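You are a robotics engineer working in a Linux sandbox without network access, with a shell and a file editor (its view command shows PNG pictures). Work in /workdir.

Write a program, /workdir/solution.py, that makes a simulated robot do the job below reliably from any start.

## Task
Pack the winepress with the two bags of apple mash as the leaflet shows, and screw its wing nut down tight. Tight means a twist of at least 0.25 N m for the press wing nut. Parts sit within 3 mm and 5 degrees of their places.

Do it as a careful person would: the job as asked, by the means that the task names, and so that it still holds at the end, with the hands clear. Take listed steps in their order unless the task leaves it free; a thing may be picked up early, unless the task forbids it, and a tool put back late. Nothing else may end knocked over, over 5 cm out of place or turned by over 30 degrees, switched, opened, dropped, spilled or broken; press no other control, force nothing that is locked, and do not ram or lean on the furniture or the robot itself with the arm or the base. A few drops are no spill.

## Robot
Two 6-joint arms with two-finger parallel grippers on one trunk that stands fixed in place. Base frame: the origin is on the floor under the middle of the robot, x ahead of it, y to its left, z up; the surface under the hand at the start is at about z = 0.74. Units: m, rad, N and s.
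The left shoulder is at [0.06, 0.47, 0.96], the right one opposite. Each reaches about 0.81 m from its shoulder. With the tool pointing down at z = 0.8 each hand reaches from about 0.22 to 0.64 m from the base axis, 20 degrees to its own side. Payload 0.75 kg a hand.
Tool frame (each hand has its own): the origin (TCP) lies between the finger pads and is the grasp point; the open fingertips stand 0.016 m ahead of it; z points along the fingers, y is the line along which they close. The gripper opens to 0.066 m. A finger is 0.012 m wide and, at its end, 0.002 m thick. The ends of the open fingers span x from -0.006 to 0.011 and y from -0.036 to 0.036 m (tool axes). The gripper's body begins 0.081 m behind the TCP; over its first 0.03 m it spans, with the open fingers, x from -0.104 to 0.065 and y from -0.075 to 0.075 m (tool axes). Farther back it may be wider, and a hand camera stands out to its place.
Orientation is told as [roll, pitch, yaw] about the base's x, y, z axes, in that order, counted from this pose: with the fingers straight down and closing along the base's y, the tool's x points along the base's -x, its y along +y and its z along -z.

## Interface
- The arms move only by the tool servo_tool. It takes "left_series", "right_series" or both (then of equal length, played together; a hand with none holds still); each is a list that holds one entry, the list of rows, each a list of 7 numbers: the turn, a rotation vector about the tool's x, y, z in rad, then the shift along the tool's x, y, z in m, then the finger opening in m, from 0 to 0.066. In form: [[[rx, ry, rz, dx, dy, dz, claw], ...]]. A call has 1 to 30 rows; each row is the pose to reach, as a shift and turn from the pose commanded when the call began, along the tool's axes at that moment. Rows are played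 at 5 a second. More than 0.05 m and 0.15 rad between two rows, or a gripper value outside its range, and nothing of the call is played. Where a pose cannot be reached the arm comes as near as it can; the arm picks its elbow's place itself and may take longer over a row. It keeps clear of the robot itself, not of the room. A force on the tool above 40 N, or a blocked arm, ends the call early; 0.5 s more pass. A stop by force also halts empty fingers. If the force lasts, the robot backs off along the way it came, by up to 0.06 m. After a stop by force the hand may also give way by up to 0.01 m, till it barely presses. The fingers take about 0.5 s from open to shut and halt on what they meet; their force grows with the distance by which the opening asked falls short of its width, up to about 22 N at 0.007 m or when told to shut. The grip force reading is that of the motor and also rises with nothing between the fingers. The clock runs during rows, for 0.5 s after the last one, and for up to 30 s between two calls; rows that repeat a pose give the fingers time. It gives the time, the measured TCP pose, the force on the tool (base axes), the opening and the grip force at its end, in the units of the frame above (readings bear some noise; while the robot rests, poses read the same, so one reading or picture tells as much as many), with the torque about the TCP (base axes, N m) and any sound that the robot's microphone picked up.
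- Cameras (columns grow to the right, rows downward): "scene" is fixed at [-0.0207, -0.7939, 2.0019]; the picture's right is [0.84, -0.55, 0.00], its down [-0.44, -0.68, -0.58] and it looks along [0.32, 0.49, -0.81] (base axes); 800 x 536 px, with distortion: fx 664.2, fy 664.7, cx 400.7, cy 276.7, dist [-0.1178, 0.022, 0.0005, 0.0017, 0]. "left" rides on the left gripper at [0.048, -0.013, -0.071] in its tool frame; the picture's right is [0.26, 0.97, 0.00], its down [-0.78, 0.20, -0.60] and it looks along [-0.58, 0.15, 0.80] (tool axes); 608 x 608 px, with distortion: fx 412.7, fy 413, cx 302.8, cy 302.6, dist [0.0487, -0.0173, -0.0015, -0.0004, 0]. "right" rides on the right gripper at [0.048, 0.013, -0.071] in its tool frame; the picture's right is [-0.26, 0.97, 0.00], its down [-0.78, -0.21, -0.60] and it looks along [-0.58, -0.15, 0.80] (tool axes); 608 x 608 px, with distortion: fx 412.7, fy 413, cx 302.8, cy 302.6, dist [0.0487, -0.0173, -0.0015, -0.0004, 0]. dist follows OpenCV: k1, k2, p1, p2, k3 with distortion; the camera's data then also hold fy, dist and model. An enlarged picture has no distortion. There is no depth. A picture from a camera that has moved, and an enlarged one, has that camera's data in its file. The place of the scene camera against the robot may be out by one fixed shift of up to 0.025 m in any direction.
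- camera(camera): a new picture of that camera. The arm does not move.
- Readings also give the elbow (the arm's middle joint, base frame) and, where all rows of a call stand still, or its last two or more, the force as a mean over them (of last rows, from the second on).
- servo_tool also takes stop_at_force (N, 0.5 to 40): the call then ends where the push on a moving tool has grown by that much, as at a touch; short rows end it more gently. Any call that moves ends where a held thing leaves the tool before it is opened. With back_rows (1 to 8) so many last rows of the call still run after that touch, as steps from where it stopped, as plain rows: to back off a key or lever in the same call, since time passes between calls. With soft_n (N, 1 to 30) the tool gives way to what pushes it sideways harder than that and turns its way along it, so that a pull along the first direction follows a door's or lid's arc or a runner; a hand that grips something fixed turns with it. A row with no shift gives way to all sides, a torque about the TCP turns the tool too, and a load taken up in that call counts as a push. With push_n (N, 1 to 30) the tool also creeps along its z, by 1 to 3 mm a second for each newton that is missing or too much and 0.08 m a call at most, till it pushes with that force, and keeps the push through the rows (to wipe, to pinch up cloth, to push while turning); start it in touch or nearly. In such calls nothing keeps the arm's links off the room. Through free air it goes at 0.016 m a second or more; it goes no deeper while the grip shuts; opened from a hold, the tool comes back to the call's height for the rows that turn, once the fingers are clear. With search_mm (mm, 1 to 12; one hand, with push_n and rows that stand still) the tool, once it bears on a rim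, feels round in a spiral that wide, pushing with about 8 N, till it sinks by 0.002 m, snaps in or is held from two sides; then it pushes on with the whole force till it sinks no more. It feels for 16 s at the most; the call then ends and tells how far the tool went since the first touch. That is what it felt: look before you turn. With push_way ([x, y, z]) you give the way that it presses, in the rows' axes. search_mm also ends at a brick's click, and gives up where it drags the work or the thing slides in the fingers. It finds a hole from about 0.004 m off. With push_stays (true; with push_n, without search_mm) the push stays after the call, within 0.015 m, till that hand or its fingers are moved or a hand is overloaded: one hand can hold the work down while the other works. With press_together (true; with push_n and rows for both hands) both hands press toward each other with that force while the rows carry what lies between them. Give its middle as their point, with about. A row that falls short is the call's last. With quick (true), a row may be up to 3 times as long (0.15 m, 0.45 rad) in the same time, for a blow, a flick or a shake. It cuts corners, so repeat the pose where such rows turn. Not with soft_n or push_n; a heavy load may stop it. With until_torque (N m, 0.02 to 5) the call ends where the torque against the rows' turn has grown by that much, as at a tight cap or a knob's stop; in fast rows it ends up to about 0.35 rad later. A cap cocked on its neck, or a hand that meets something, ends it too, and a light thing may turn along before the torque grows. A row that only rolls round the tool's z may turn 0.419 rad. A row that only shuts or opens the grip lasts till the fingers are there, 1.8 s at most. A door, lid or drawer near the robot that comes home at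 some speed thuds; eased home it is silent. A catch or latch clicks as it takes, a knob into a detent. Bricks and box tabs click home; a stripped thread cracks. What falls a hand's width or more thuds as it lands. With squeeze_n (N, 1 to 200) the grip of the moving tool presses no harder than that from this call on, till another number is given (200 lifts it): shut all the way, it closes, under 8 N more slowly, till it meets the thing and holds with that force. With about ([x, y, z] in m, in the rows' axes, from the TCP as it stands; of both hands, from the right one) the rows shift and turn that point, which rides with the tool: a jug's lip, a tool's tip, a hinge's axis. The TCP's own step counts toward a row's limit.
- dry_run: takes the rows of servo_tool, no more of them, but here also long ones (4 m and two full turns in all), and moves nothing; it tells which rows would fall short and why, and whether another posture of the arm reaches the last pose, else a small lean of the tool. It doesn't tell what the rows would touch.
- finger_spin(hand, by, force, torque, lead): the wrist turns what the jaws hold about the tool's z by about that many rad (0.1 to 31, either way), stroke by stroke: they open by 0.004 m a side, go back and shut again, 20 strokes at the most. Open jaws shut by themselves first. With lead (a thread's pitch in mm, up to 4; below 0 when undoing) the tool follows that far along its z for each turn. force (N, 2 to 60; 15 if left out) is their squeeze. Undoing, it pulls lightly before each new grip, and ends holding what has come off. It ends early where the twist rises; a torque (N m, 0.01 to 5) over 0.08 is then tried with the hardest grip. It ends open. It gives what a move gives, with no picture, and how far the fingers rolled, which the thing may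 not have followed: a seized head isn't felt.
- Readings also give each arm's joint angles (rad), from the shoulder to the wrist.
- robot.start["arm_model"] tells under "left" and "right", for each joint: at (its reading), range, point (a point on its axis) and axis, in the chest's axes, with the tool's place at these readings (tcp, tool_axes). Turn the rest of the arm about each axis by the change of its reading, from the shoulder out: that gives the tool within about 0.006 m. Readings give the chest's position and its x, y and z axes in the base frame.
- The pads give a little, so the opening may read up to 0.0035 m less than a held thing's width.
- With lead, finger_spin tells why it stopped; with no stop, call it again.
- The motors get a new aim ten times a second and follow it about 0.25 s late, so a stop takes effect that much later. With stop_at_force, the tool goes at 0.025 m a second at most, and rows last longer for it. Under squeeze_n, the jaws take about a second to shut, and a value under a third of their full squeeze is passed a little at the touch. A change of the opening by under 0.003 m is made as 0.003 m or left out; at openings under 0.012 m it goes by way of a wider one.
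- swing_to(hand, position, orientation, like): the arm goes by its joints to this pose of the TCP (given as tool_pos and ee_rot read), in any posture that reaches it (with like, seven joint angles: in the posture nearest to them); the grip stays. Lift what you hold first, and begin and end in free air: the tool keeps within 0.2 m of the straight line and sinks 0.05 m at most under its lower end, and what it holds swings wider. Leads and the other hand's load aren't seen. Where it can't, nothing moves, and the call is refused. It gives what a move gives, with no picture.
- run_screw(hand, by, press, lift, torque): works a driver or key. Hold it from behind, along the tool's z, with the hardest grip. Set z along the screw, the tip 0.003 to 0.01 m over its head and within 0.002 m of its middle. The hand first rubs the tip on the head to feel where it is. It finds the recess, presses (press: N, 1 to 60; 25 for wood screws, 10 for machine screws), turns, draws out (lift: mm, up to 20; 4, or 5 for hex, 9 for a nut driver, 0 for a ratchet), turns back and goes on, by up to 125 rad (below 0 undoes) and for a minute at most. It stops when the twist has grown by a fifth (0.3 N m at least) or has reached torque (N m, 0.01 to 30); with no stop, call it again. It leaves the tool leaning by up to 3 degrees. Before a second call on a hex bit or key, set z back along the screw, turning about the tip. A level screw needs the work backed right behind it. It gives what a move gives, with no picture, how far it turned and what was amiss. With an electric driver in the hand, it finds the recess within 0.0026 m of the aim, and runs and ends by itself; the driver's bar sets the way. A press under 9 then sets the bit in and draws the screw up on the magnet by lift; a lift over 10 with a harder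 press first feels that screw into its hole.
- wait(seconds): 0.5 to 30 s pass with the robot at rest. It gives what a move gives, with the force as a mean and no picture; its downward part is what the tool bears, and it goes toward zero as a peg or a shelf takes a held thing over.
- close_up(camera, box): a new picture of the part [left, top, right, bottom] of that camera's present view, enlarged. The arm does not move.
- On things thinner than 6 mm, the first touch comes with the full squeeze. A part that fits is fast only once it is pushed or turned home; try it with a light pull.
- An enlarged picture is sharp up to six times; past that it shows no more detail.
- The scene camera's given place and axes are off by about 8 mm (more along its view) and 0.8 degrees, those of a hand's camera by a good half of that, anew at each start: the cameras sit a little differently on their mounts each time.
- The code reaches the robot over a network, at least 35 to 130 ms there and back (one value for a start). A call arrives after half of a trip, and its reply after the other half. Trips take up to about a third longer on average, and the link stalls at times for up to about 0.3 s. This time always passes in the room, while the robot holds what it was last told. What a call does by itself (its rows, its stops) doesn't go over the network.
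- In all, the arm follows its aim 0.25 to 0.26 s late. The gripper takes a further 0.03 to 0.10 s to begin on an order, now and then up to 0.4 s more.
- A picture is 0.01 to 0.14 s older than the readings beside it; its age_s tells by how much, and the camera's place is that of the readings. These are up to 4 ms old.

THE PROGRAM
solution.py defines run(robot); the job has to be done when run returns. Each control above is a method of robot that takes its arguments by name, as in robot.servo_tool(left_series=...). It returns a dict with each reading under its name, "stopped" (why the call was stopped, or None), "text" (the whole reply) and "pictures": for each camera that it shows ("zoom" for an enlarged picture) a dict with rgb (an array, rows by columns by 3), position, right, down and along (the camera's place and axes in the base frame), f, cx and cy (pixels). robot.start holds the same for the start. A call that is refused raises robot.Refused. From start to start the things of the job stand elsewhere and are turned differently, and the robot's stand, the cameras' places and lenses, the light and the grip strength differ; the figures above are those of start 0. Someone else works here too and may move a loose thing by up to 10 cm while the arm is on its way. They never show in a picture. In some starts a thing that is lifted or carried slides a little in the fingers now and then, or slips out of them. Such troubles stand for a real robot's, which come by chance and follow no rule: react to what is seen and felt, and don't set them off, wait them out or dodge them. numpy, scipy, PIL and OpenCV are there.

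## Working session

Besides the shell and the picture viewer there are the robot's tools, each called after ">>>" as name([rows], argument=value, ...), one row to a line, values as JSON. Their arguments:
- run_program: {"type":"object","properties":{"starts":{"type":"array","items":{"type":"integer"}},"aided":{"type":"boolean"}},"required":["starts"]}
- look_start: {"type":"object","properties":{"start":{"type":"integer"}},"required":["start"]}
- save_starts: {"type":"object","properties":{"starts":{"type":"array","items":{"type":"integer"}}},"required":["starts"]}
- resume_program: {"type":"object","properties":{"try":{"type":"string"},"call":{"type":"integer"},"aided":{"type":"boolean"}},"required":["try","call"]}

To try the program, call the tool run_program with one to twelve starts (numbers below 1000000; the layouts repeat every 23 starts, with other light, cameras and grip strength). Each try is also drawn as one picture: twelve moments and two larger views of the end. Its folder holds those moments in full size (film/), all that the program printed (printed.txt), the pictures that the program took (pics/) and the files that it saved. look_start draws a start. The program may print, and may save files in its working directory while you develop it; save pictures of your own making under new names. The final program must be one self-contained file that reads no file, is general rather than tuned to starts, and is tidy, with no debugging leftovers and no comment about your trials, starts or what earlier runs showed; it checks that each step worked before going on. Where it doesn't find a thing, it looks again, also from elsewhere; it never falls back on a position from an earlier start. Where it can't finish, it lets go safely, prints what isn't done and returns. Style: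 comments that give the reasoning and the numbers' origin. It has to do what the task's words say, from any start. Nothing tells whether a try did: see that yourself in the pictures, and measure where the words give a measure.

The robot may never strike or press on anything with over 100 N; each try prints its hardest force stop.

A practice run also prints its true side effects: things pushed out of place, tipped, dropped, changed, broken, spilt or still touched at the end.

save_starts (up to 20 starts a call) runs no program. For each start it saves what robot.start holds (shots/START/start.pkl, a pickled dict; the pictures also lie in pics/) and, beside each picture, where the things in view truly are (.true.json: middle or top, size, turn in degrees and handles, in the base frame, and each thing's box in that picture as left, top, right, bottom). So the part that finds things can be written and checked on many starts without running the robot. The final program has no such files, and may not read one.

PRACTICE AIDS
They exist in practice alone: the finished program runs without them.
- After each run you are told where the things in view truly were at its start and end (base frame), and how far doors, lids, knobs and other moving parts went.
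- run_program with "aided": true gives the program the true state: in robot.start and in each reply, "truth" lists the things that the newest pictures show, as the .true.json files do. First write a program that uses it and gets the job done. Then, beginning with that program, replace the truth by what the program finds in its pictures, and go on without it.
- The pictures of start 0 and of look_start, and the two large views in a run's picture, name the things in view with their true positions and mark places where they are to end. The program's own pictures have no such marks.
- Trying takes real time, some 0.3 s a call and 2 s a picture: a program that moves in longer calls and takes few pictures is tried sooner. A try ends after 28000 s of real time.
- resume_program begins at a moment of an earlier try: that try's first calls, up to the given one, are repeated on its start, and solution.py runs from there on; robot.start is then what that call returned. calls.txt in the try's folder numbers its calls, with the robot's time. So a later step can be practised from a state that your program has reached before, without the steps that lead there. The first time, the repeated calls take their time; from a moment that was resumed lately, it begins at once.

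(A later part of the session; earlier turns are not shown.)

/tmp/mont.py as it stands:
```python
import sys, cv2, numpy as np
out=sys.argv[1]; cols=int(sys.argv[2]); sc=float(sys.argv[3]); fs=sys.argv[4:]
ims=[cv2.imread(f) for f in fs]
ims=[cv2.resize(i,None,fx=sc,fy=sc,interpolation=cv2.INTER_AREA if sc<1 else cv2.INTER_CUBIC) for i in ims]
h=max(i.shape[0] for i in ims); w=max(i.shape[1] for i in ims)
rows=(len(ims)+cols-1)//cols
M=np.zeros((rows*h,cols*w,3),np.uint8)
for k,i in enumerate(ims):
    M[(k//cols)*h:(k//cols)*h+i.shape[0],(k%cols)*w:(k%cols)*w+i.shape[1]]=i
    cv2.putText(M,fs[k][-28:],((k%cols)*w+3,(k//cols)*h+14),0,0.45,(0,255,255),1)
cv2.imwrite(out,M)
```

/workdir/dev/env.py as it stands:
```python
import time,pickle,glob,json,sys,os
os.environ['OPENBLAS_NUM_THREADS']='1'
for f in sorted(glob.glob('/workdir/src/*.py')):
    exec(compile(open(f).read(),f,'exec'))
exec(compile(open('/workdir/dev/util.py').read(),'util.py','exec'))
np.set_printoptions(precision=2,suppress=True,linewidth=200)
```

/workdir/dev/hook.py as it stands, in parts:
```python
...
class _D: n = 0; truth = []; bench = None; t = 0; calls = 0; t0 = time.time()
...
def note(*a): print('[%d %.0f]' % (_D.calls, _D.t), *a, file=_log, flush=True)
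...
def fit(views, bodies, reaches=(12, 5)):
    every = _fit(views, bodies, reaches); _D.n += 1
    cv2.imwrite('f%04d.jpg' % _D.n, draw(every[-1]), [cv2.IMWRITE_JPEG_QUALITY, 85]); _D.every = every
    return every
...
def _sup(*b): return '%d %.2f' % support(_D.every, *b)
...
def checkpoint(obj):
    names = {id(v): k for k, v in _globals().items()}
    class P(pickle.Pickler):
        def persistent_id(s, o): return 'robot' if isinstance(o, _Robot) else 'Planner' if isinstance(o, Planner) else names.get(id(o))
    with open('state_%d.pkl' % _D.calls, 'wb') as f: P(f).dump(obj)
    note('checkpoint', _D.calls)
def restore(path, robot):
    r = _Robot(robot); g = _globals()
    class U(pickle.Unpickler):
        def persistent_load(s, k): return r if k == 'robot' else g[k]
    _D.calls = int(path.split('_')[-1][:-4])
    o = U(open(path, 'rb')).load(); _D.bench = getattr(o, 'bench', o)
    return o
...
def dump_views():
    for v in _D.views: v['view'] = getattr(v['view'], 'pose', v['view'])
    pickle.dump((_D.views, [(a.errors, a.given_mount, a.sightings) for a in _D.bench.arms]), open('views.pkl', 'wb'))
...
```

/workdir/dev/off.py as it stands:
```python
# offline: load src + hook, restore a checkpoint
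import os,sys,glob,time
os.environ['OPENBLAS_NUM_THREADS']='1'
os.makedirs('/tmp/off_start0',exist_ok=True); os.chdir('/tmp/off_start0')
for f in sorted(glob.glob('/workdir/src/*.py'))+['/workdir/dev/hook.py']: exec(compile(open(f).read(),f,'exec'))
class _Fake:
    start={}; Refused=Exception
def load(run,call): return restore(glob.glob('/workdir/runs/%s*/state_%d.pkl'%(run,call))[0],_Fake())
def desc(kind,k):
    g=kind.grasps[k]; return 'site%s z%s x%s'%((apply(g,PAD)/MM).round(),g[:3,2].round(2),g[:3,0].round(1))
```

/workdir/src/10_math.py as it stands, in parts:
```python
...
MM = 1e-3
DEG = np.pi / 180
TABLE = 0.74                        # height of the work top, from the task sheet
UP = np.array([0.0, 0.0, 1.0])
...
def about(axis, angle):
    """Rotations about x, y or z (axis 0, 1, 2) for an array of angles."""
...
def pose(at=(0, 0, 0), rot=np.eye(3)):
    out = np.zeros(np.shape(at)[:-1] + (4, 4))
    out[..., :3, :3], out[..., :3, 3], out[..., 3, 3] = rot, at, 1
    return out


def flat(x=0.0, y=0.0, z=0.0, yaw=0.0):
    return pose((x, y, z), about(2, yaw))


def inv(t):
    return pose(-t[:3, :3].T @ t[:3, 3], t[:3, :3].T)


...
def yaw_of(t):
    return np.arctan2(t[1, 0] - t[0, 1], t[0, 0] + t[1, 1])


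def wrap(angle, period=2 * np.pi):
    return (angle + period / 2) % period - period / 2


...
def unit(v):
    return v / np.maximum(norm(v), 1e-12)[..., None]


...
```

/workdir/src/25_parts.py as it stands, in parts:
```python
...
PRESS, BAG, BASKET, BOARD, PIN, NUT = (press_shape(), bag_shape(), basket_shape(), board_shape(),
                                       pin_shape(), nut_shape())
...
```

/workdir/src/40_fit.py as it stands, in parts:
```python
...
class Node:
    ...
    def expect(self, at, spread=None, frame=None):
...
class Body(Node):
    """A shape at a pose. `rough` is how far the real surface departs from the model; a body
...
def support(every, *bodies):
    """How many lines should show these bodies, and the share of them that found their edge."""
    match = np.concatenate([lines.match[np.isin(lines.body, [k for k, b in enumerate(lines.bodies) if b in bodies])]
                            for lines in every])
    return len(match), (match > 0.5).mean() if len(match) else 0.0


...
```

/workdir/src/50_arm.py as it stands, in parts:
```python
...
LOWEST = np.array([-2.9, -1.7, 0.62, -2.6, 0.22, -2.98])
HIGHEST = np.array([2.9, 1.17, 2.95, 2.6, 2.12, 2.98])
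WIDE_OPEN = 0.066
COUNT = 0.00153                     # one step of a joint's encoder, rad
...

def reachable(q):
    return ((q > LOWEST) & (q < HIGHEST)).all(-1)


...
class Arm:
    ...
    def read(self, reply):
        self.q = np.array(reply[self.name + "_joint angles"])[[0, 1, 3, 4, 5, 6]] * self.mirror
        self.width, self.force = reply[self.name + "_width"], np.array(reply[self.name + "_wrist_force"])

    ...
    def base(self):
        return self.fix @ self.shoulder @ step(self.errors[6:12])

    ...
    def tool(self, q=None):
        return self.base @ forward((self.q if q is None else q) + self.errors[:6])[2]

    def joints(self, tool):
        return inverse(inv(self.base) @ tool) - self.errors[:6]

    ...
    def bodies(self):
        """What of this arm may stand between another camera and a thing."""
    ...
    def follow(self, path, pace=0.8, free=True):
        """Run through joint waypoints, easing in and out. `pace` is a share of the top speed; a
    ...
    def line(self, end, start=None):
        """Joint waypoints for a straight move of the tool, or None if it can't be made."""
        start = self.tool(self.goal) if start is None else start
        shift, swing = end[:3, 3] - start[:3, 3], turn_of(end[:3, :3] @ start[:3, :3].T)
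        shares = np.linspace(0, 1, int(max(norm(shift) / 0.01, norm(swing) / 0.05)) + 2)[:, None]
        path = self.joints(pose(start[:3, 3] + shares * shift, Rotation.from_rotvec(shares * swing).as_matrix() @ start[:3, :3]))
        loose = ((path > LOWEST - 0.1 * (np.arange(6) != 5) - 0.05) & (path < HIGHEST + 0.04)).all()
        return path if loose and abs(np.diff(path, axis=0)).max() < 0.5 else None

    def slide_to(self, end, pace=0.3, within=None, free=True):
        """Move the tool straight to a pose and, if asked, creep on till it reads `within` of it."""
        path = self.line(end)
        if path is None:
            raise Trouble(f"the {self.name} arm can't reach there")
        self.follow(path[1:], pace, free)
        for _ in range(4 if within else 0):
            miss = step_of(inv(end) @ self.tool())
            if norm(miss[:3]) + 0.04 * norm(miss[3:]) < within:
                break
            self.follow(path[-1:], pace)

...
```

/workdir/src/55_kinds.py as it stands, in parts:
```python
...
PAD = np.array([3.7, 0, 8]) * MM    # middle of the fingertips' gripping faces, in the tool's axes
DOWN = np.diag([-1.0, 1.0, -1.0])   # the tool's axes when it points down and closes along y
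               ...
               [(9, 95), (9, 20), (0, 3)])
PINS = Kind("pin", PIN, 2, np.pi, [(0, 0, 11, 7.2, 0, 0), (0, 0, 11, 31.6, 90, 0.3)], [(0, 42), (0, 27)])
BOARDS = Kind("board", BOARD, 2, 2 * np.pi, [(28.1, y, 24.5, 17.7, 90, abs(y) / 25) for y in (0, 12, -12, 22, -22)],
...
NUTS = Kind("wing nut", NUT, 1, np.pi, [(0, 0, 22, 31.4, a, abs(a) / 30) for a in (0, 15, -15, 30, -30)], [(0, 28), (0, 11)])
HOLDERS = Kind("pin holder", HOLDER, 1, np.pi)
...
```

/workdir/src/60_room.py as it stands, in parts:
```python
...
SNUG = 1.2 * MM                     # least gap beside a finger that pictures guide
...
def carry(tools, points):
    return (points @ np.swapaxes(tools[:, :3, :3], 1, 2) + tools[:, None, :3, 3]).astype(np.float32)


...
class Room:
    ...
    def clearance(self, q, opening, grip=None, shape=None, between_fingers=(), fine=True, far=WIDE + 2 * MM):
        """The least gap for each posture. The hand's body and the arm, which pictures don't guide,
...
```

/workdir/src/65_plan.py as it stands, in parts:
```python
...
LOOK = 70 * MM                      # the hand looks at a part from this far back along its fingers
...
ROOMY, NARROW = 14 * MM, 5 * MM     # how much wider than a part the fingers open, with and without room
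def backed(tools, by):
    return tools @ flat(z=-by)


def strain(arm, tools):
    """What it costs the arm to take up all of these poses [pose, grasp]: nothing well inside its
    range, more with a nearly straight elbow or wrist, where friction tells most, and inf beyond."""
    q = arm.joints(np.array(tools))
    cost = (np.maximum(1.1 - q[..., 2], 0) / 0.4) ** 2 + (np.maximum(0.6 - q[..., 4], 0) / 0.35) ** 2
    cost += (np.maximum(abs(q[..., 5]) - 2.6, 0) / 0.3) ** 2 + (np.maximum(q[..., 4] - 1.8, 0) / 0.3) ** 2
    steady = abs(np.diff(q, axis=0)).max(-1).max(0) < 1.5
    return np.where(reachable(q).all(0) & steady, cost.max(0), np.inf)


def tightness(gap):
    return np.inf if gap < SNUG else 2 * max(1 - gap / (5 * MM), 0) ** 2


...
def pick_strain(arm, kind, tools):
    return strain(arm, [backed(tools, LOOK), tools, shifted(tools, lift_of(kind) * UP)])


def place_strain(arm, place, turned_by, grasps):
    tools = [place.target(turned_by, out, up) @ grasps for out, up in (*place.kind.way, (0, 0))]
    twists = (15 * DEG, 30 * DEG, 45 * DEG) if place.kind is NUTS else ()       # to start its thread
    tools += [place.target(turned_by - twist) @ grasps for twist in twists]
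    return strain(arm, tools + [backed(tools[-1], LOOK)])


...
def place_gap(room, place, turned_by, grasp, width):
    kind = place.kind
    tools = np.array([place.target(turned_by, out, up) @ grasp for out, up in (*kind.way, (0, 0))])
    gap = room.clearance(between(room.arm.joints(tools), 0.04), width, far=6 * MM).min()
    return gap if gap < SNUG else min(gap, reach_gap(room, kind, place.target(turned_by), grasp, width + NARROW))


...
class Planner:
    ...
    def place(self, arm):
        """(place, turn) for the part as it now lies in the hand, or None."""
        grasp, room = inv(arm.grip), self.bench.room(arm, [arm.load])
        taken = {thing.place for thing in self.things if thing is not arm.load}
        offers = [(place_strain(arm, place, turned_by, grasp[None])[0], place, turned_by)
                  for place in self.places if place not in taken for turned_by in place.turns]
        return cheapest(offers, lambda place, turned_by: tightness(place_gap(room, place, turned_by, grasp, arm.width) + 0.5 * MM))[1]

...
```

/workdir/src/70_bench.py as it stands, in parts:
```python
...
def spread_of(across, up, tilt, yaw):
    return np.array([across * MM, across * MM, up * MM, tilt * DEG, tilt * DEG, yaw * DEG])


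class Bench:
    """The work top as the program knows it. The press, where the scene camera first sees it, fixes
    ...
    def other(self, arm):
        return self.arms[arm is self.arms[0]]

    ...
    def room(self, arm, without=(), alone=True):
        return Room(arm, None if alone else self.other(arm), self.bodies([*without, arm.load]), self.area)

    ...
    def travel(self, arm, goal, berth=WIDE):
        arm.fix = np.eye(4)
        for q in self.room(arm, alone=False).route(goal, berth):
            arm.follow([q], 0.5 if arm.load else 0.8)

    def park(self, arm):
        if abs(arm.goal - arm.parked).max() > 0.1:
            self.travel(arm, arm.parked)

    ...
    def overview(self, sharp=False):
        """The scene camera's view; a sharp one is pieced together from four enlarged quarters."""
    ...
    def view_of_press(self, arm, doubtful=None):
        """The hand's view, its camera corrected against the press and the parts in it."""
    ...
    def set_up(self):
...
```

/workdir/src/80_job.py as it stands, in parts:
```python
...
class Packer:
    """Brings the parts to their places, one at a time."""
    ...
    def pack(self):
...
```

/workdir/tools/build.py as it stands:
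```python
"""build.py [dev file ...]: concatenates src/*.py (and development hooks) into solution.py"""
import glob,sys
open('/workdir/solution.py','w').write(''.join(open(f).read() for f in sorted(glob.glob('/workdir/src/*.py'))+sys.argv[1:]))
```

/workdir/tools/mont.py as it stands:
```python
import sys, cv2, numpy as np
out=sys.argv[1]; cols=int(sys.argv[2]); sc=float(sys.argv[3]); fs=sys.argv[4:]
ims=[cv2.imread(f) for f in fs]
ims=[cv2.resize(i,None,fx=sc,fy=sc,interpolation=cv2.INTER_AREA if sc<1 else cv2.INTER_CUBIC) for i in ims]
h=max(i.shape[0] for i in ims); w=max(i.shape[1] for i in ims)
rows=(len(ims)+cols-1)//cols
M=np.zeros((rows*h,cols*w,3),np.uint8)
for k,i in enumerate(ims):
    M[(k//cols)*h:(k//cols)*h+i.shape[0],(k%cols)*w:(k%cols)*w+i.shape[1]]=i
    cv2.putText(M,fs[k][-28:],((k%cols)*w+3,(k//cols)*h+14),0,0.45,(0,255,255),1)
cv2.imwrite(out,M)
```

View /workdir/start0/pics/000_scene.png

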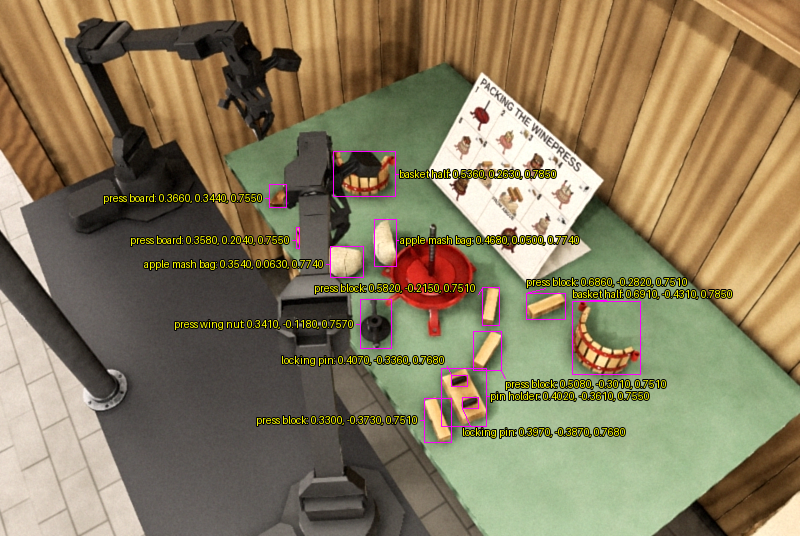

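```bash
cd /workdir && cat > /tmp/t1.py <<'EOF'
exec(open('/workdir/dev/off.py').read())
P=load('015',327); b=P.bench
pin=[t for t in b.things if t.kind is PINS and not t.place][0]
hold=[t for t in b.things if t.kind is HOLDERS][0]
print(inv(hold.pose)@pin.pose)
arm=b.arms[1]; room=b.room(arm,[pin])
for k in range(len(PINS.grasps)):
    if PINS.costs[k]>3: continue
    g=PINS.grasps[k]
    q=arm.joints(np.array([backed(pin.pose@g,by) for by in (0,.012,.03,.05,LOOK)]))
    a=room.clearance(q,PINS.widths[k]+NARROW+2*MM,far=6*MM); c=room.clearance(q,PINS.widths[k]+NARROW+2*MM,between_fingers=[Body(PIN,pin.pose)],far=6*MM)
    print(k,desc(PINS,k),a/MM,c/MM,pick_strain(arm,PINS,(pin.pose@g)[None]))
EOF
python3 /tmp/t1.py
```

```text
[[-0.   -1.    0.   -0.03]
 [ 1.   -0.   -0.01  0.  ]
 [ 0.01  0.    1.    0.03]
 [ 0.    0.    0.    1.  ]]
0 site[ 0.  0. 11.] z[ 0.  0. -1.] x[-1.  0.  0.] [2.39 6.   6.   6.   6.  ] [2.39 6.   6.   6.   6.  ] [0.]
1 site[ 0.  0. 11.] z[ 0.  0. -1.] x[1. 0. 0.] [2.39 6.   6.   6.   6.  ] [2.39 6.   6.   6.   6.  ] [0.]
2 site[ 0.  0. 11.] z[-0.17  0.   -0.98] x[-1.   0.   0.2] [1.69 6.   6.   6.   6.  ] [1.69 6.   6.   6.   6.  ] [0.]
3 site[ 0.  0. 11.] z[-0.17  0.   -0.98] x[ 1.   0.  -0.2] [1.69 6.   6.   6.   6.  ] [1.69 6.   6.   6.   6.  ] [0.]
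4 site[ 0.  0. 11.] z[ 0.17  0.   -0.98] x[-1.   0.  -0.2] [1.62 6.   6.   6.   6.  ] [1.62 6.   6.   6.   6.  ] [0.]
5 site[ 0.  0. 11.] z[ 0.17  0.   -0.98] x[1.  0.  0.2] [1.62 6.   6.   6.   6.  ] [1.62 6.   6.   6.   6.  ] [0.]
6 site[ 0.  0. 11.] z[-0.34  0.   -0.94] x[-0.9  0.   0.3] [1.11 6.   6.   6.   6.  ] [1.11 6.   6.   6.   6.  ] [0.]
7 site[ 0.  0. 11.] z[-0.34  0.   -0.94] x[ 0.9  0.  -0.3] [1.11 6.   6.   6.   6.  ] [1.11 6.   6.   6.   6.  ] [0.]
8 site[ 0.  0. 11.] z[ 0.34  0.   -0.94] x[-0.9  0.  -0.3] [1.06 6.   6.   6.   6.  ] [1.06 6.   6.   6.   6.  ] [0.]
9 site[ 0.  0. 11.] z[ 0.34  0.   -0.94] x[0.9 0.  0.3] [1.06 6.   6.   6.   6.  ] [1.06 6.   6.   6.   6.  ] [0.]
10 site[ 0.  0. 11.] z[-0.47  0.   -0.88] x[-0.9  0.   0.5] [-17.97  -7.33   6.     6.     6.  ] [-17.97  -7.33   6.     6.     6.  ] [0.]
11 site[ 0.  0. 11.] z[-0.47  0.   -0.88] x[ 0.9  0.  -0.5] [0.8 6.  6.  6.  6. ] [0.8 6.  6.  6.  6. ] [0.]
12 site[ 0.  0. 11.] z[ 0.47  0.   -0.88] x[-0.9  0.  -0.5] [0.78 6.   6.   6.   6.  ] [0.78 6.   6.   6.   6.  ] [0.]
13 site[ 0.  0. 11.] z[ 0.47  0.   -0.88] x[0.9 0.  0.5] [0.78 6.   6.   6.   6.  ] [0.78 6.   6.   6.   6.  ] [0.]
14 site[ 0.  0. 11.] z[-0.59  0.   -0.81] x[-0.8  0.   0.6] [-28.52 -29.78 -15.13   1.15   6.  ] [-28.52 -29.78 -15.13   1.15   6.  ] [0.]
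15 site[ 0.  0. 11.] z[-0.59  0.   -0.81] x[ 0.8  0.  -0.6] [0.65 6.   6.   6.   6.  ] [0.65 6.   6.   6.   6.  ] [0.]
16 site[ 0.  0. 11.] z[ 0.59  0.   -0.81] x[-0.8  0.  -0.6] [0.64 6.   6.   6.   6.  ] [0.64 6.   6.   6.   6.  ] [0.]
17 site[ 0.  0. 11.] z[ 0.59  0.   -0.81] x[0.8 0.  0.6] [0.64 6.   6.   6.   6.  ] [0.64 6.   6.   6.   6.  ] [0.]
18 site[ 0.  0. 11.] z[-0.69  0.   -0.72] x[-0.7  0.   0.7] [-41.21 -38.5  -39.69 -25.18 -10.67] [-41.21 -38.5  -39.69 -25.18 -10.67] [0.]
19 site[ 0.  0. 11.] z[-0.69  0.   -0.72] x[ 0.7  0.  -0.7] [0.64 0.37 2.97 4.57 6.  ] [0.64 0.37 2.97 4.57 6.  ] [0.]
20 site[ 0.  0. 11.] z[ 0.69  0.   -0.72] x[-0.7  0.  -0.7] [0.65 6.   6.   6.   6.  ] [0.65 6.   6.   6.   6.  ] [0.]
21 site[ 0.  0. 11.] z[ 0.69  0.   -0.72] x[0.7 0.  0.7] [0.65 6.   6.   6.   6.  ] [0.65 6.   6.   6.   6.  ] [0.]
22 site[ 0.  0. 11.] z[-0.79  0.   -0.62] x[-0.6  0.   0.8] [-54.61 -54.29 -50.25 -52.12 -39.66] [-54.61 -54.29 -50.25 -52.12 -39.66] [0.]
23 site[ 0.  0. 11.] z[-0.79  0.   -0.62] x[ 0.6  0.  -0.8] [-5.61 -5.01 -1.79 -7.81 -9.68] [-5.61 -5.01 -1.79 -7.81 -9.68] [0.1]
24 site[ 0.  0. 11.] z[ 0.79  0.   -0.62] x[-0.6  0.  -0.8] [0.82 6.   6.   6.   6.  ] [0.82 6.   6.   6.   6.  ] [0.04]
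25 site[ 0.  0. 11.] z[ 0.79  0.   -0.62] x[0.6 0.  0.8] [-2.11  0.4   0.31  6.    6.  ] [-2.11  0.4   0.31  6.    6.  ] [0.]
26 site[ 0.  0. 11.] z[-0.87  0.   -0.5 ] x[-0.5  0.   0.9] [-53.47 -61.42 -65.93 -67.45 -68.97] [-53.47 -61.42 -65.93 -67.45 -68.97] [0.]
27 site[ 0.  0. 11.] z[-0.87  0.   -0.5 ] x[ 0.5  0.  -0.9] [-16.28 -16.78 -14.25 -17.68 -23.31] [-16.28 -16.78 -14.25 -17.68 -23.31] [0.32]
28 site[ 0.  0. 11.] z[ 0.87  0.   -0.5 ] x[-0.5  0.  -0.9] [1.13 6.   6.   6.   6.  ] [1.13 6.   6.   6.   6.  ] [0.12]
29 site[ 0.  0. 11.] z[ 0.87  0.   -0.5 ] x[0.5 0.  0.9] [-17.11 -15.91 -15.39 -14.41  -4.65] [-17.11 -15.91 -15.39 -14.41  -4.65] [0.]
210 site[ 0.  0. 11.] z[ 0.  0. -1.] x[-0. -1.  0.] [2.25 6.   6.   6.   6.  ] [2.25 6.   6.   6.   6.  ] [1.5]
211 site[ 0.  0. 11.] z[ 0.  0. -1.] x[-0.  1.  0.] [2.25 6.   6.   6.   6.  ] [2.25 6.   6.   6.   6.  ] [0.]
212 site[ 0.  0. 11.] z[-0.   -0.17 -0.98] x[-0.  -1.   0.2] [1.48 6.   6.   6.   6.  ] [1.48 6.   6.   6.   6.  ] [1.2]
213 site[ 0.  0. 11.] z[-0.   -0.17 -0.98] x[-0.   1.  -0.2] [1.48 6.   6.   6.   6.  ] [1.48 6.   6.   6.   6.  ] [0.42]
214 site[ 0.  0. 11.] z[ 0.    0.17 -0.98] x[-0.  -1.  -0.2] [1.48 6.   6.   6.   6.  ] [1.48 6.   6.   6.   6.  ] [inf]
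215 site[ 0.  0. 11.] z[ 0.    0.17 -0.98] x[-0.   1.   0.2] [1.48 4.28 3.66 6.   6.  ] [1.48 4.28 3.66 6.   6.  ] [0.]
216 site[ 0.  0. 11.] z[-0.   -0.34 -0.94] x[-0.  -0.9  0.3] [0.9 6.  6.  6.  6. ] [0.9 6.  6.  6.  6. ] [inf]
217 site[ 0.  0. 11.] z[-0.   -0.34 -0.94] x[-0.   0.9 -0.3] [0.9 6.  6.  6.  6. ] [0.9 6.  6.  6.  6. ] [inf]
218 site[ 0.  0. 11.] z[ 0.    0.34 -0.94] x[-0.  -0.9 -0.3] [0.9 6.  6.  6.  6. ] [0.9 6.  6.  6.  6. ] [inf]
219 site[ 0.  0. 11.] z[ 0.    0.34 -0.94] x[-0.   0.9  0.3] [-8.64 -9.31 -9.36 -6.36  5.76] [-8.64 -9.31 -9.36 -6.36  5.76] [0.]
220 site[ 0.  0. 11.] z[-0.   -0.47 -0.88] x[-0.  -0.9  0.5] [-9.94 -9.33  6.    6.    6.  ] [-9.94 -9.33  6.    6.    6.  ] [inf]
221 site[ 0.  0. 11.] z[-0.   -0.47 -0.88] x[-0.   0.9 -0.5] [0.61 6.   6.   6.   6.  ] [0.61 6.   6.   6.   6.  ] [inf]
222 site[ 0.  0. 11.] z[ 0.    0.47 -0.88] x[-0.  -0.9 -0.5] [0.61 6.   6.   6.   6.  ] [0.61 6.   6.   6.   6.  ] [inf]
223 site[ 0.  0. 11.] z[ 0.    0.47 -0.88] x[-0.   0.9  0.5] [-14.76 -13.45 -15.28 -15.93  -2.88] [-14.76 -13.45 -15.28 -15.93  -2.88] [0.]
224 site[ 0.  0. 11.] z[-0.   -0.59 -0.81] x[-0.  -0.8  0.6] [-20.95 -16.82 -17.36  -1.49   6.  ] [-20.95 -16.82 -17.36  -1.49   6.  ] [inf]
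225 site[ 0.  0. 11.] z[-0.   -0.59 -0.81] x[-0.   0.8 -0.6] [0.46 6.   6.   6.   6.  ] [0.46 6.   6.   6.   6.  ] [inf]
226 site[ 0.  0. 11.] z[ 0.    0.59 -0.81] x[-0.  -0.8 -0.6] [ 0.46  0.69  6.    2.61 -6.05] [ 0.46  0.69  6.    2.61 -6.05] [inf]
227 site[ 0.  0. 11.] z[ 0.    0.59 -0.81] x[-0.   0.8  0.6] [-20.75 -25.38 -25.37 -24.89 -21.81] [-20.75 -25.38 -25.37 -24.89 -21.81] [0.]
228 site[ 0.  0. 11.] z[-0.   -0.69 -0.72] x[-0.  -0.7  0.7] [-30.54 -30.19 -26.06 -27.68 -13.73] [-30.54 -30.19 -26.06 -27.68 -13.73] [inf]
229 site[ 0.  0. 11.] z[-0.   -0.69 -0.72] x[-0.   0.7 -0.7] [0.46 0.72 0.1  1.43 6.  ] [0.46 0.72 0.1  1.43 6.  ] [inf]
230 site[ 0.  0. 11.] z[ 0.    0.69 -0.72] x[-0.  -0.7 -0.7] [-13.   -14.93  -2.1   -9.14 -13.43] [-13.   -14.93  -2.1   -9.14 -13.43] [inf]
231 site[ 0.  0. 11.] z[ 0.    0.69 -0.72] x[-0.   0.7  0.7] [-18.93 -20.98 -24.33 -24.38 -25.53] [-18.93 -20.98 -24.33 -24.38 -25.53] [0.]
232 site[ 0.  0. 11.] z[-0.   -0.79 -0.62] x[-0.  -0.6  0.8] [-34.39 -40.45 -43.73 -40.61 -42.44] [-34.39 -40.45 -43.73 -40.61 -42.44] [inf]
233 site[ 0.  0. 11.] z[-0.   -0.79 -0.62] x[-0.   0.6 -0.8] [ -4.3   -3.8   -3.9   -9.99 -11.82] [ -4.3   -3.8   -3.9   -9.99 -11.82] [inf]
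234 site[ 0.  0. 11.] z[ 0.    0.79 -0.62] x[-0.  -0.6 -0.8] [-23.68 -30.8  -21.96 -32.88 -45.29] [-23.68 -30.8  -21.96 -32.88 -45.29] [inf]
235 site[ 0.  0. 11.] z[ 0.    0.79 -0.62] x[-0.   0.6  0.8] [-28.23 -35.93 -27.76 -37.26 -42.75] [-28.23 -35.93 -27.76 -37.26 -42.75] [0.3]
236 site[ 0.  0. 11.] z[-0.   -0.87 -0.5 ] x[-0.  -0.5  0.9] [-33.24 -39.89 -49.88 -58.89 -59.31] [-33.24 -39.89 -49.88 -58.89 -59.31] [inf]
237 site[ 0.  0. 11.] z[-0.   -0.87 -0.5 ] x[-0.   0.5 -0.9] [-15.02 -14.47 -14.71 -17.22 -22.72] [-15.02 -14.47 -14.71 -17.22 -22.72] [inf]
238 site[ 0.  0. 11.] z[ 0.    0.87 -0.5 ] x[-0.  -0.5 -0.9] [-36.62 -43.38 -36.12 -42.19 -36.12] [-36.62 -43.38 -36.12 -42.19 -36.12] [inf]
239 site[ 0.  0. 11.] z[ 0.    0.87 -0.5 ] x[-0.   0.5  0.9] [-37.84 -43.43 -39.68 -38.87 -39.68] [-37.84 -43.43 -39.68 -38.87 -39.68] [inf]
```

```bash
cd /workdir && mkdir -p bak/03 && cp src/* bak/03/ && python3 - <<'EOF'
import sys; sys.path.insert(0,'/workdir/tools'); from ed import *
sub('55','[(0, 0, 11, 7.2, 0, 0), (0, 0, 11, 31.6, 90, 0.3)]','[(0, 0, 13, 7.6, 0, 0), (0, 0, 12, 31.6, 90, 0.3)]')
sub('50','''def reachable(q):
    return ((q > LOWEST) & (q < HIGHEST)).all(-1)''','''def reachable(q, reserve=0.0):
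    """`reserve` is the share of RESERVE that may be drawn on."""
    return ((q > LOWEST - reserve * RESERVE[0]) & (q < HIGHEST + reserve * RESERVE[1])).all(-1)''')
sub('50','''WIDE_OPEN = 0.066''','''RESERVE = np.array([[0.15, 0.1, 0.2, 0.3, 0.15, 0.05], [0.15, 0.04, 0.04, 0.3, 0.04, 0.05]])
WIDE_OPEN = 0.066''')
cut('50','        loose = ((path','\n\n    def slide_to','''        return path if reachable(path, 1).all() and abs(np.diff(path, axis=0)).max() < 0.5 else None''')
sub('65','def strain(arm, tools):','def strain(arm, tools, reserve=0.0):')
sub('65','''    cost += (np.maximum(abs(q[..., 5])''','''    cost += (np.maximum(0.8 - q[..., 2], 0) / 0.12) ** 2
    cost += (np.maximum(abs(q[..., 5])''')
sub('65','reachable(q).all(0) & steady','reachable(q, reserve).all(0) & steady')
sub('65','def place_strain(arm, place, turned_by, grasps):','def place_strain(arm, place, turned_by, grasps, reserve=0.0):')
sub('65','return strain(arm, tools + [backed(tools[-1], LOOK)])','return strain(arm, tools + [backed(tools[-1], LOOK)], reserve)')
sub('65','''def tightness(gap):
    return np.inf if gap < SNUG else 2 * max(1 - gap / (5 * MM), 0) ** 2''','''def tightness(gap):
    return np.inf if gap < 0 else 4 * max(1 - gap / (5 * MM), 0) ** 2 + 6 * (gap < SNUG)''')
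sub('65','return gap if gap < SNUG else min(gap','return gap if gap < -2 * MM else min(gap')
sub('65','place_strain(arm, place, turned_by, grasp[None])[0]','place_strain(arm, place, turned_by, grasp[None], 0.6)[0]')
sub('65','arm.width) + 0.5 * MM))[1]','arm.width) + 2 * MM))[1]')
EOF
cat > src/75_crank.py <<'EOF'


# ---------------------------------------------------------------- screwing the nut down

WING = 25.3 * MM                    # height of the wings' axis above the nut's underside
LEVER = 42 * MM                     # where the finger pushes a wing: just inside its knob


class Crank:
    """Turns the nut by pushing a wing round with the shut fingertips. The press is too far off for
    a hand to stand upright over it, but this way the hand may lean, and never has to let go."""

    def __init__(self, bench, nut):
        self.bench, self.nut, self.height = bench, nut, nut.pose[2, 3]
        self.axis, offers = bench.press.pose[:3, 3] * (1, 1, 0), []
        for arm in bench.arms:
            heading = np.arctan2(*(self.axis - arm.base[:3, 3])[1::-1])
            for lean in np.arange(0, 57, 4):
                for roll in np.arange(0, 360, 45):
                    self.rot = about(2, heading) @ about(1, -lean * DEG) @ DOWN @ about(2, roll * DEG)
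                    tools = self.tools(np.arange(25) * 15 * DEG)
                    cost = strain(arm, tools[:, None])[0] + (lean / 30) ** 2 + abs(arm.joints(tools)[0, 5]) / 10
                    if carry(tools, arm.palm.corners)[..., 2].min() > self.height + 50 * MM:
                        offers.append((cost, arm, self.rot))
        _, self.arm, self.rot = min(offers, key=lambda offer: offer[0])

    def tools(self, angles):
        """The tool's poses that touch a wing at these angles from behind, 12 mm from the tip.
        There the wing's axis and the fingers' are 12 mm apart."""
        out = about(2, np.asarray(angles))[..., 0]
        touch = self.axis + LEVER * out + (self.height + WING) * UP - 12 * MM * unit(np.cross(self.rot[:, 2], out))
        return pose(touch - self.rot @ (PAD[0], 0, 2 * MM), self.rot)

    def see_nut(self):
        view = self.bench.view_of_press(self.arm, self.nut)
        self.nut.expect(self.nut.pose, spread_of(0.5, 1.5, 0.5, 6))
        _, share = support(fit([view], self.bench.bodies(), (8, 4, 1.5)), self.nut)
        self.nut.expect(self.nut.pose)
        self.height = self.nut.pose[2, 3]
        return share > 0.5

    def engage(self, angle):
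        """Come down well behind the wing that stands at this angle."""
        arm, self.angle = self.arm, angle + 50 * DEG
        self.bench.park(self.bench.other(arm))
        arm.opening = 0
        self.bench.travel(arm, arm.joints(backed(self.tools(self.angle), 50 * MM)))
        self.see_nut()
        arm.slide_to(self.tools(self.angle), 0.2)

    def push(self, by, pace):
        """Go on clockwise. Returns how far the finger trails its command, and the twist it meets."""
        arm, angles = self.arm, np.linspace(self.angle, self.angle - by, int(by / (8 * DEG)) + 2)[1:]
        arm.follow(arm.joints(self.tools(angles)), pace, free=False)
        self.angle = angles[-1]
        ahead = about(2, self.angle) @ (0, -1, 0)
        lag = (arm.tool(arm.goal) - arm.tool())[:3, 3] @ ahead
        self.nut.expect(flat(*self.axis[:2], self.height, self.angle + lag / LEVER))
        return lag, -LEVER * arm.force @ ahead
EOF
cat > dev/exp_run.py <<'EOF'
def nut_test(P):
    b = P.bench; nut = [t for t in b.things if t.kind is NUTS][0]
    def tr(): return [(t['centre'], t['foot_top_z'][0], t['yaw'], t.get('tilt')) for t in _D.truth if 'nut' in t['name']]
    c = Crank(b, nut); note('NUT crank', c.arm.name, c.rot[:, 2], c.rot[:, 0], tr())
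    c.engage(yaw_of(nut.pose)); c.push(50 * DEG, .15)
    for n in range(200):
        far = c.height - TABLE > 209.5 * MM
        lag, twist = c.push((60 if far else 8) * DEG, .15)
        note('NUT', n, 'angle %.0f lag %.1f twist %.2f' % (c.angle / DEG, lag / MM, twist), c.arm.force, _D.last.get('sound', ''))
        if far or n % 6 == 0 or twist > .4:
            ok = c.see_nut(); note('   f%d' % _D.n, ok, _sup(nut), 'z %.1f yaw %.0f' % ((c.height - TABLE) / MM, wrap(yaw_of(nut.pose) - c.angle, np.pi) / DEG), tr())
        if twist > .6: break
    P.crank = c; checkpoint(P)
    c.push(-1e-9 + 0, .15) if 0 else None
    c.arm.slide_to(c.tools(c.angle + 25 * DEG), .15); c.arm.slide_to(backed(c.arm.tool(), .06)); b.view_of_press(c.arm); b.park(c.arm); b.overview()
def run(robot):
    try:
        if robot.start.get('t', 0) > 1: P = restore(open('/workdir/dev/resume.txt').read().strip(), robot)
        else:
            b = Bench(robot); b.set_up(); P = Packer(b); checkpoint(P)
        P.pack()
        nut_test(P)
    except Exception: note(traceback.format_exc())
    dump_views(); note('done real %.0f cpu %.0f' % (time.time() - _D.t0, time.process_time()))
EOF
python3 tools/build.py dev/hook.py dev/exp_run.py; echo /workdir/runs/015_start2/state_327.pkl > dev/resume.txt; time python3 dev/plan_dry.py 2 16
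```

```text
2 0.45 -0.1 14s bag r lean20; bag l lean36; baske r lean28; baske r lean44; pin r lean0; pin r lean28; board l lean44; board l lean0 FERRY; board r lean28; block r lean10; block r lean20; block r lean10; block r lean20; wing  r lean20
16 0.5 -0.0 14s bag l lean44; bag l lean20 FERRY; bag l lean28; baske r lean28; baske l lean36; pin r lean20; pin r lean0 FERRY; pin l lean20; board l lean28; board l lean52; block r lean28; block r lean52; block r lean28; block r lean52; wing  r lean44
real	0m28.966s
user	0m28.334s
sys	0m0.270s
```

>>> resume_program(try="015_start2", call=327, aided=true)

```text
start 2: the program ran to its end; ended at 509 s after 52 calls; force stops 0; side effects: cider pin is still touched; picture: runs/016_start2/film.png
truly, at the start (base frame, m): apple mash bag middle [0.369, 0.16, 0.774], turned 29.0 degrees; basket half middle [0.498, 0.112, 0.785], turned -101.0 degrees; locking pin middle [0.343, -0.222, 0.768], turned -129.0 degrees; press board middle [0.326, 0.361, 0.755], turned 140.0 degrees; press block middle [0.509, -0.498, 0.751], turned 20.0 degrees; press block middle [0.444, -0.412, 0.751], turned -107.0 degrees; apple mash bag middle [0.296, -0.098, 0.774], turned 75.0 degrees; basket half middle [0.585, -0.157, 0.785], turned 86.0 degrees; locking pin middle [0.31, -0.262, 0.768], turned -129.0 degrees; press board middle [0.538, 0.361, 0.755], turned 130.0 degrees; press block middle [0.309, -0.393, 0.751], turned -65.0 degrees; press block middle [0.621, -0.412, 0.751], turned 55.0 degrees; press wing nut middle [0.573, -0.297, 0.757], turned -176.0 degrees; pin holder middle [0.327, -0.242, 0.755], turned -129.0 degrees
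truly, at the end (base frame, m): apple mash bag middle [0.421, -0.102, 0.838], turned 90.0 degrees; basket half middle [0.485, -0.099, 0.841], turned -90.0 degrees; locking pin middle [0.448, -0.174, 0.884], turned -90.0 degrees; press board middle [0.326, 0.361, 0.755], turned 140.0 degrees; press block middle [0.509, -0.498, 0.751], turned 20.0 degrees; press block middle [0.444, -0.412, 0.751], turned -107.0 degrees; apple mash bag middle [0.48, -0.098, 0.838], turned -89.0 degrees; basket half middle [0.413, -0.098, 0.841], turned 89.0 degrees; locking pin middle [0.45, -0.022, 0.91], turned -88.0 degrees; press board middle [0.538, 0.361, 0.755], turned 130.0 degrees; press block middle [0.621, -0.412, 0.751], turned 55.0 degrees; press wing nut middle [0.573, -0.297, 0.757], turned -176.0 degrees; pin holder middle [0.327, -0.241, 0.755], turned -129.0 degrees; leaflet middle [0.802, -0.028, 0.873], turned -96.0 degrees
Trying again: the pin does not go home.
```

```bash
cd /workdir && tail -32 runs/016_start2/log.txt | cut -c1-210
```

```text
    r = orig(*a, **k); f(r, *a, **k); return r
  File "solution.py", line 1644, in bring_one
    self.put(arm, *offer)
    ~~~~~~~~^^^^^^^^^^^^^
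  File "solution.py", line 1735, in wrapped
    r = orig(*a, **k); f(r, *a, **k); return r
  File "solution.py", line 1611, in put
    self.press_home(arm, place.target(turned_by))
    ~~~~~~~~~~~~~~~^^^^^^^^^^^^^^^^^^^^^^^^^^^^^^
  File "solution.py", line 1602, in press_home
    raise Trouble(f"the {arm.load.kind.name} does not go home")
<run_path>.Trouble: the pin does not go home

During handling of the above exception, another exception occurred:

Traceback (most recent call last):
  File "solution.py", line 1839, in run
    P.pack()
    ~~~~~~^^
  File "solution.py", line 1685, in pack
    self.recover()
    ~~~~~~~~~~~~^^
  File "solution.py", line 1735, in wrapped
    r = orig(*a, **k); f(r, *a, **k); return r
  File "solution.py", line 1659, in recover
    self.set_down(arm, self.planner.stopover(arm))
                       ~~~~~~~~~~~~~~~~~~~~~^^^^^
  File "solution.py", line 1256, in stopover
    raise Trouble(f"no free spot for the {kind.name}")
<run_path>.Trouble: no free spot for the pin

[379 509] done real 220 cpu 9
```

```bash
cd /workdir && head -40 runs/016_start2/log.txt | grep -v '^ *File\|^    ' | cut -c1-230
```

```text
[327 0] PICK pin right [ 0.31 -0.25  0.77] site [ 0.  0. 13.] lean 20 
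[329 450]   locate f1 pin 43 0.95 err (-0.4 0.1 -0.2 | 0.1 t0.6)
[334 455]   locate f2 pin 86 0.93 err (-0.5 -0.1 0.2 | -0.4 t0.5)
[336 457]   locate f3 pin 159 0.87 err (-0.8 -0.2 2.2 | -0.5 t0.4)
[339 461]   load f5 38 0.87 slid <0.0 -0.1 0.6 | 0.2 -0.0 0.2> err (-0.4 -0.1 3.2 | 0.3 t0.6)  w 7.0 F [-0.3 -0.8 -1.8]
[342 467]   load f7 39 0.74 slid <0.2 0.0 1.0 | -0.1 -0.6 -0.3> err (0.4 0.5 2.2 | -0.6 t0.7) f6 481 0.74 fix [ 0.6  1.  -0.7] 0.30 w 7.0 F [-2.5 -3.6 -0.1]
[347 471]   load f9 40 0.65 slid <0.0 -0.1 0.1 | -0.3 0.1 -0.2> err (0.3 0.7 3.0 | -0.9 t0.2) f8 475 0.77 fix [-0.5  1.3 -1.5] 0.42 w 7.0 F [-2.3 -3.8 -0.6]
[347 471]  guided <0.7 -1.2 -1.0 | -0.2 -0.1 0.1> true <1.0 -0.5 -4.0 | 1.0>tilt1
[353 477]   load f11 40 0.62 slid <0.0 -0.0 0.1 | -0.1 -0.1 -0.2> err (0.3 0.7 2.8 | -1.0 t0.5) f10 430 0.76 fix [ 0.3  0.6 -1.1] 0.32 w 7.0 F [ 0.8  1.9 -0.6]
[359 482]   load f13 40 0.68 slid <0.0 -0.0 0.2 | -0.1 -0.0 -0.1> err (0.1 1.0 1.5 | -1.1 t0.3) f12 424 0.75 fix [ 0.   1.1 -1.5] 0.35 w 7.0 F [ 1.3  2.9 -0.9]
[361 483]   load f15 40 0.65 slid <0.0 0.0 0.2 | -0.0 -0.0 -0.3> err (0.1 1.1 2.7 | -1.4 t0.1) f14 427 0.76 fix [ 0.   1.1 -1.7] 0.37 w 7.0 F [ 2.4  5.  -0.3]
[361 483]  guided <-0.1 0.4 -0.3 | 0.0 0.1 -0.4> true <0.0 1.5 -3.0 | 1.0>tilt1
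[367 490]   load f17 38 0.66 slid <-0.0 0.1 0.1 | 0.2 0.0 0.2> err (1.1 0.7 4.3 | -1.7 t0.4) f16 419 0.74 fix [ 1.3  1.7 -0.5] 1.01 w 7.0 F [-0.2  0.7  0.5]
[370 494]   load f19 39 0.74 slid <-0.1 0.1 0.1 | 0.2 -0.1 0.1> err (1.4 0.8 4.5 | -1.6 t0.4) f18 427 0.73 fix [1.1 0.6 0. ] 0.89 w 7.0 F [-0.7  1.2  6.4]
[373 499]   load f21 39 0.72 slid <0.1 0.1 0.1 | 0.1 0.0 0.0> err (0.1 -0.2 4.2 | -1.5 t0.6) f20 424 0.68 fix [0.7 0.9 0.2] 0.43 w 7.0 F [-1.4 -1.6  5.6]
[376 505]   load f23 39 0.69 slid <0.0 0.1 0.1 | 0.1 -0.0 0.0> err (1.4 -0.1 5.3 | -1.2 t0.6) f22 424 0.73 fix [0.5 0.7 0.8] 0.79 w 7.0 F [0.8 1.6 9.4]
[376 505] TROUBLE f23 the pin does not go home
[379 509]   load f24 39 0.72 slid <-0.1 0.1 1.0 | -0.3 0.7 -0.2> err (1.0 -0.4 6.4 | -2.2 t1.2)  w 7.0 F [ 0.5  1.2 -1.9]
[379 509] TROUBLE f24 no free spot for the pin
[379 509] Traceback (most recent call last):
<run_path>.Trouble: the pin does not go home

During handling of the above exception, another exception occurred:

Traceback (most recent call last):
```

```bash
cd /workdir && python3 tools/mont.py /tmp/m.png 2 1 runs/016_start2/f0003.jpg runs/016_start2/f0005.jpg runs/016_start2/f0016.jpg runs/016_start2/f0017.jpg
```

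```text
(no output)
```

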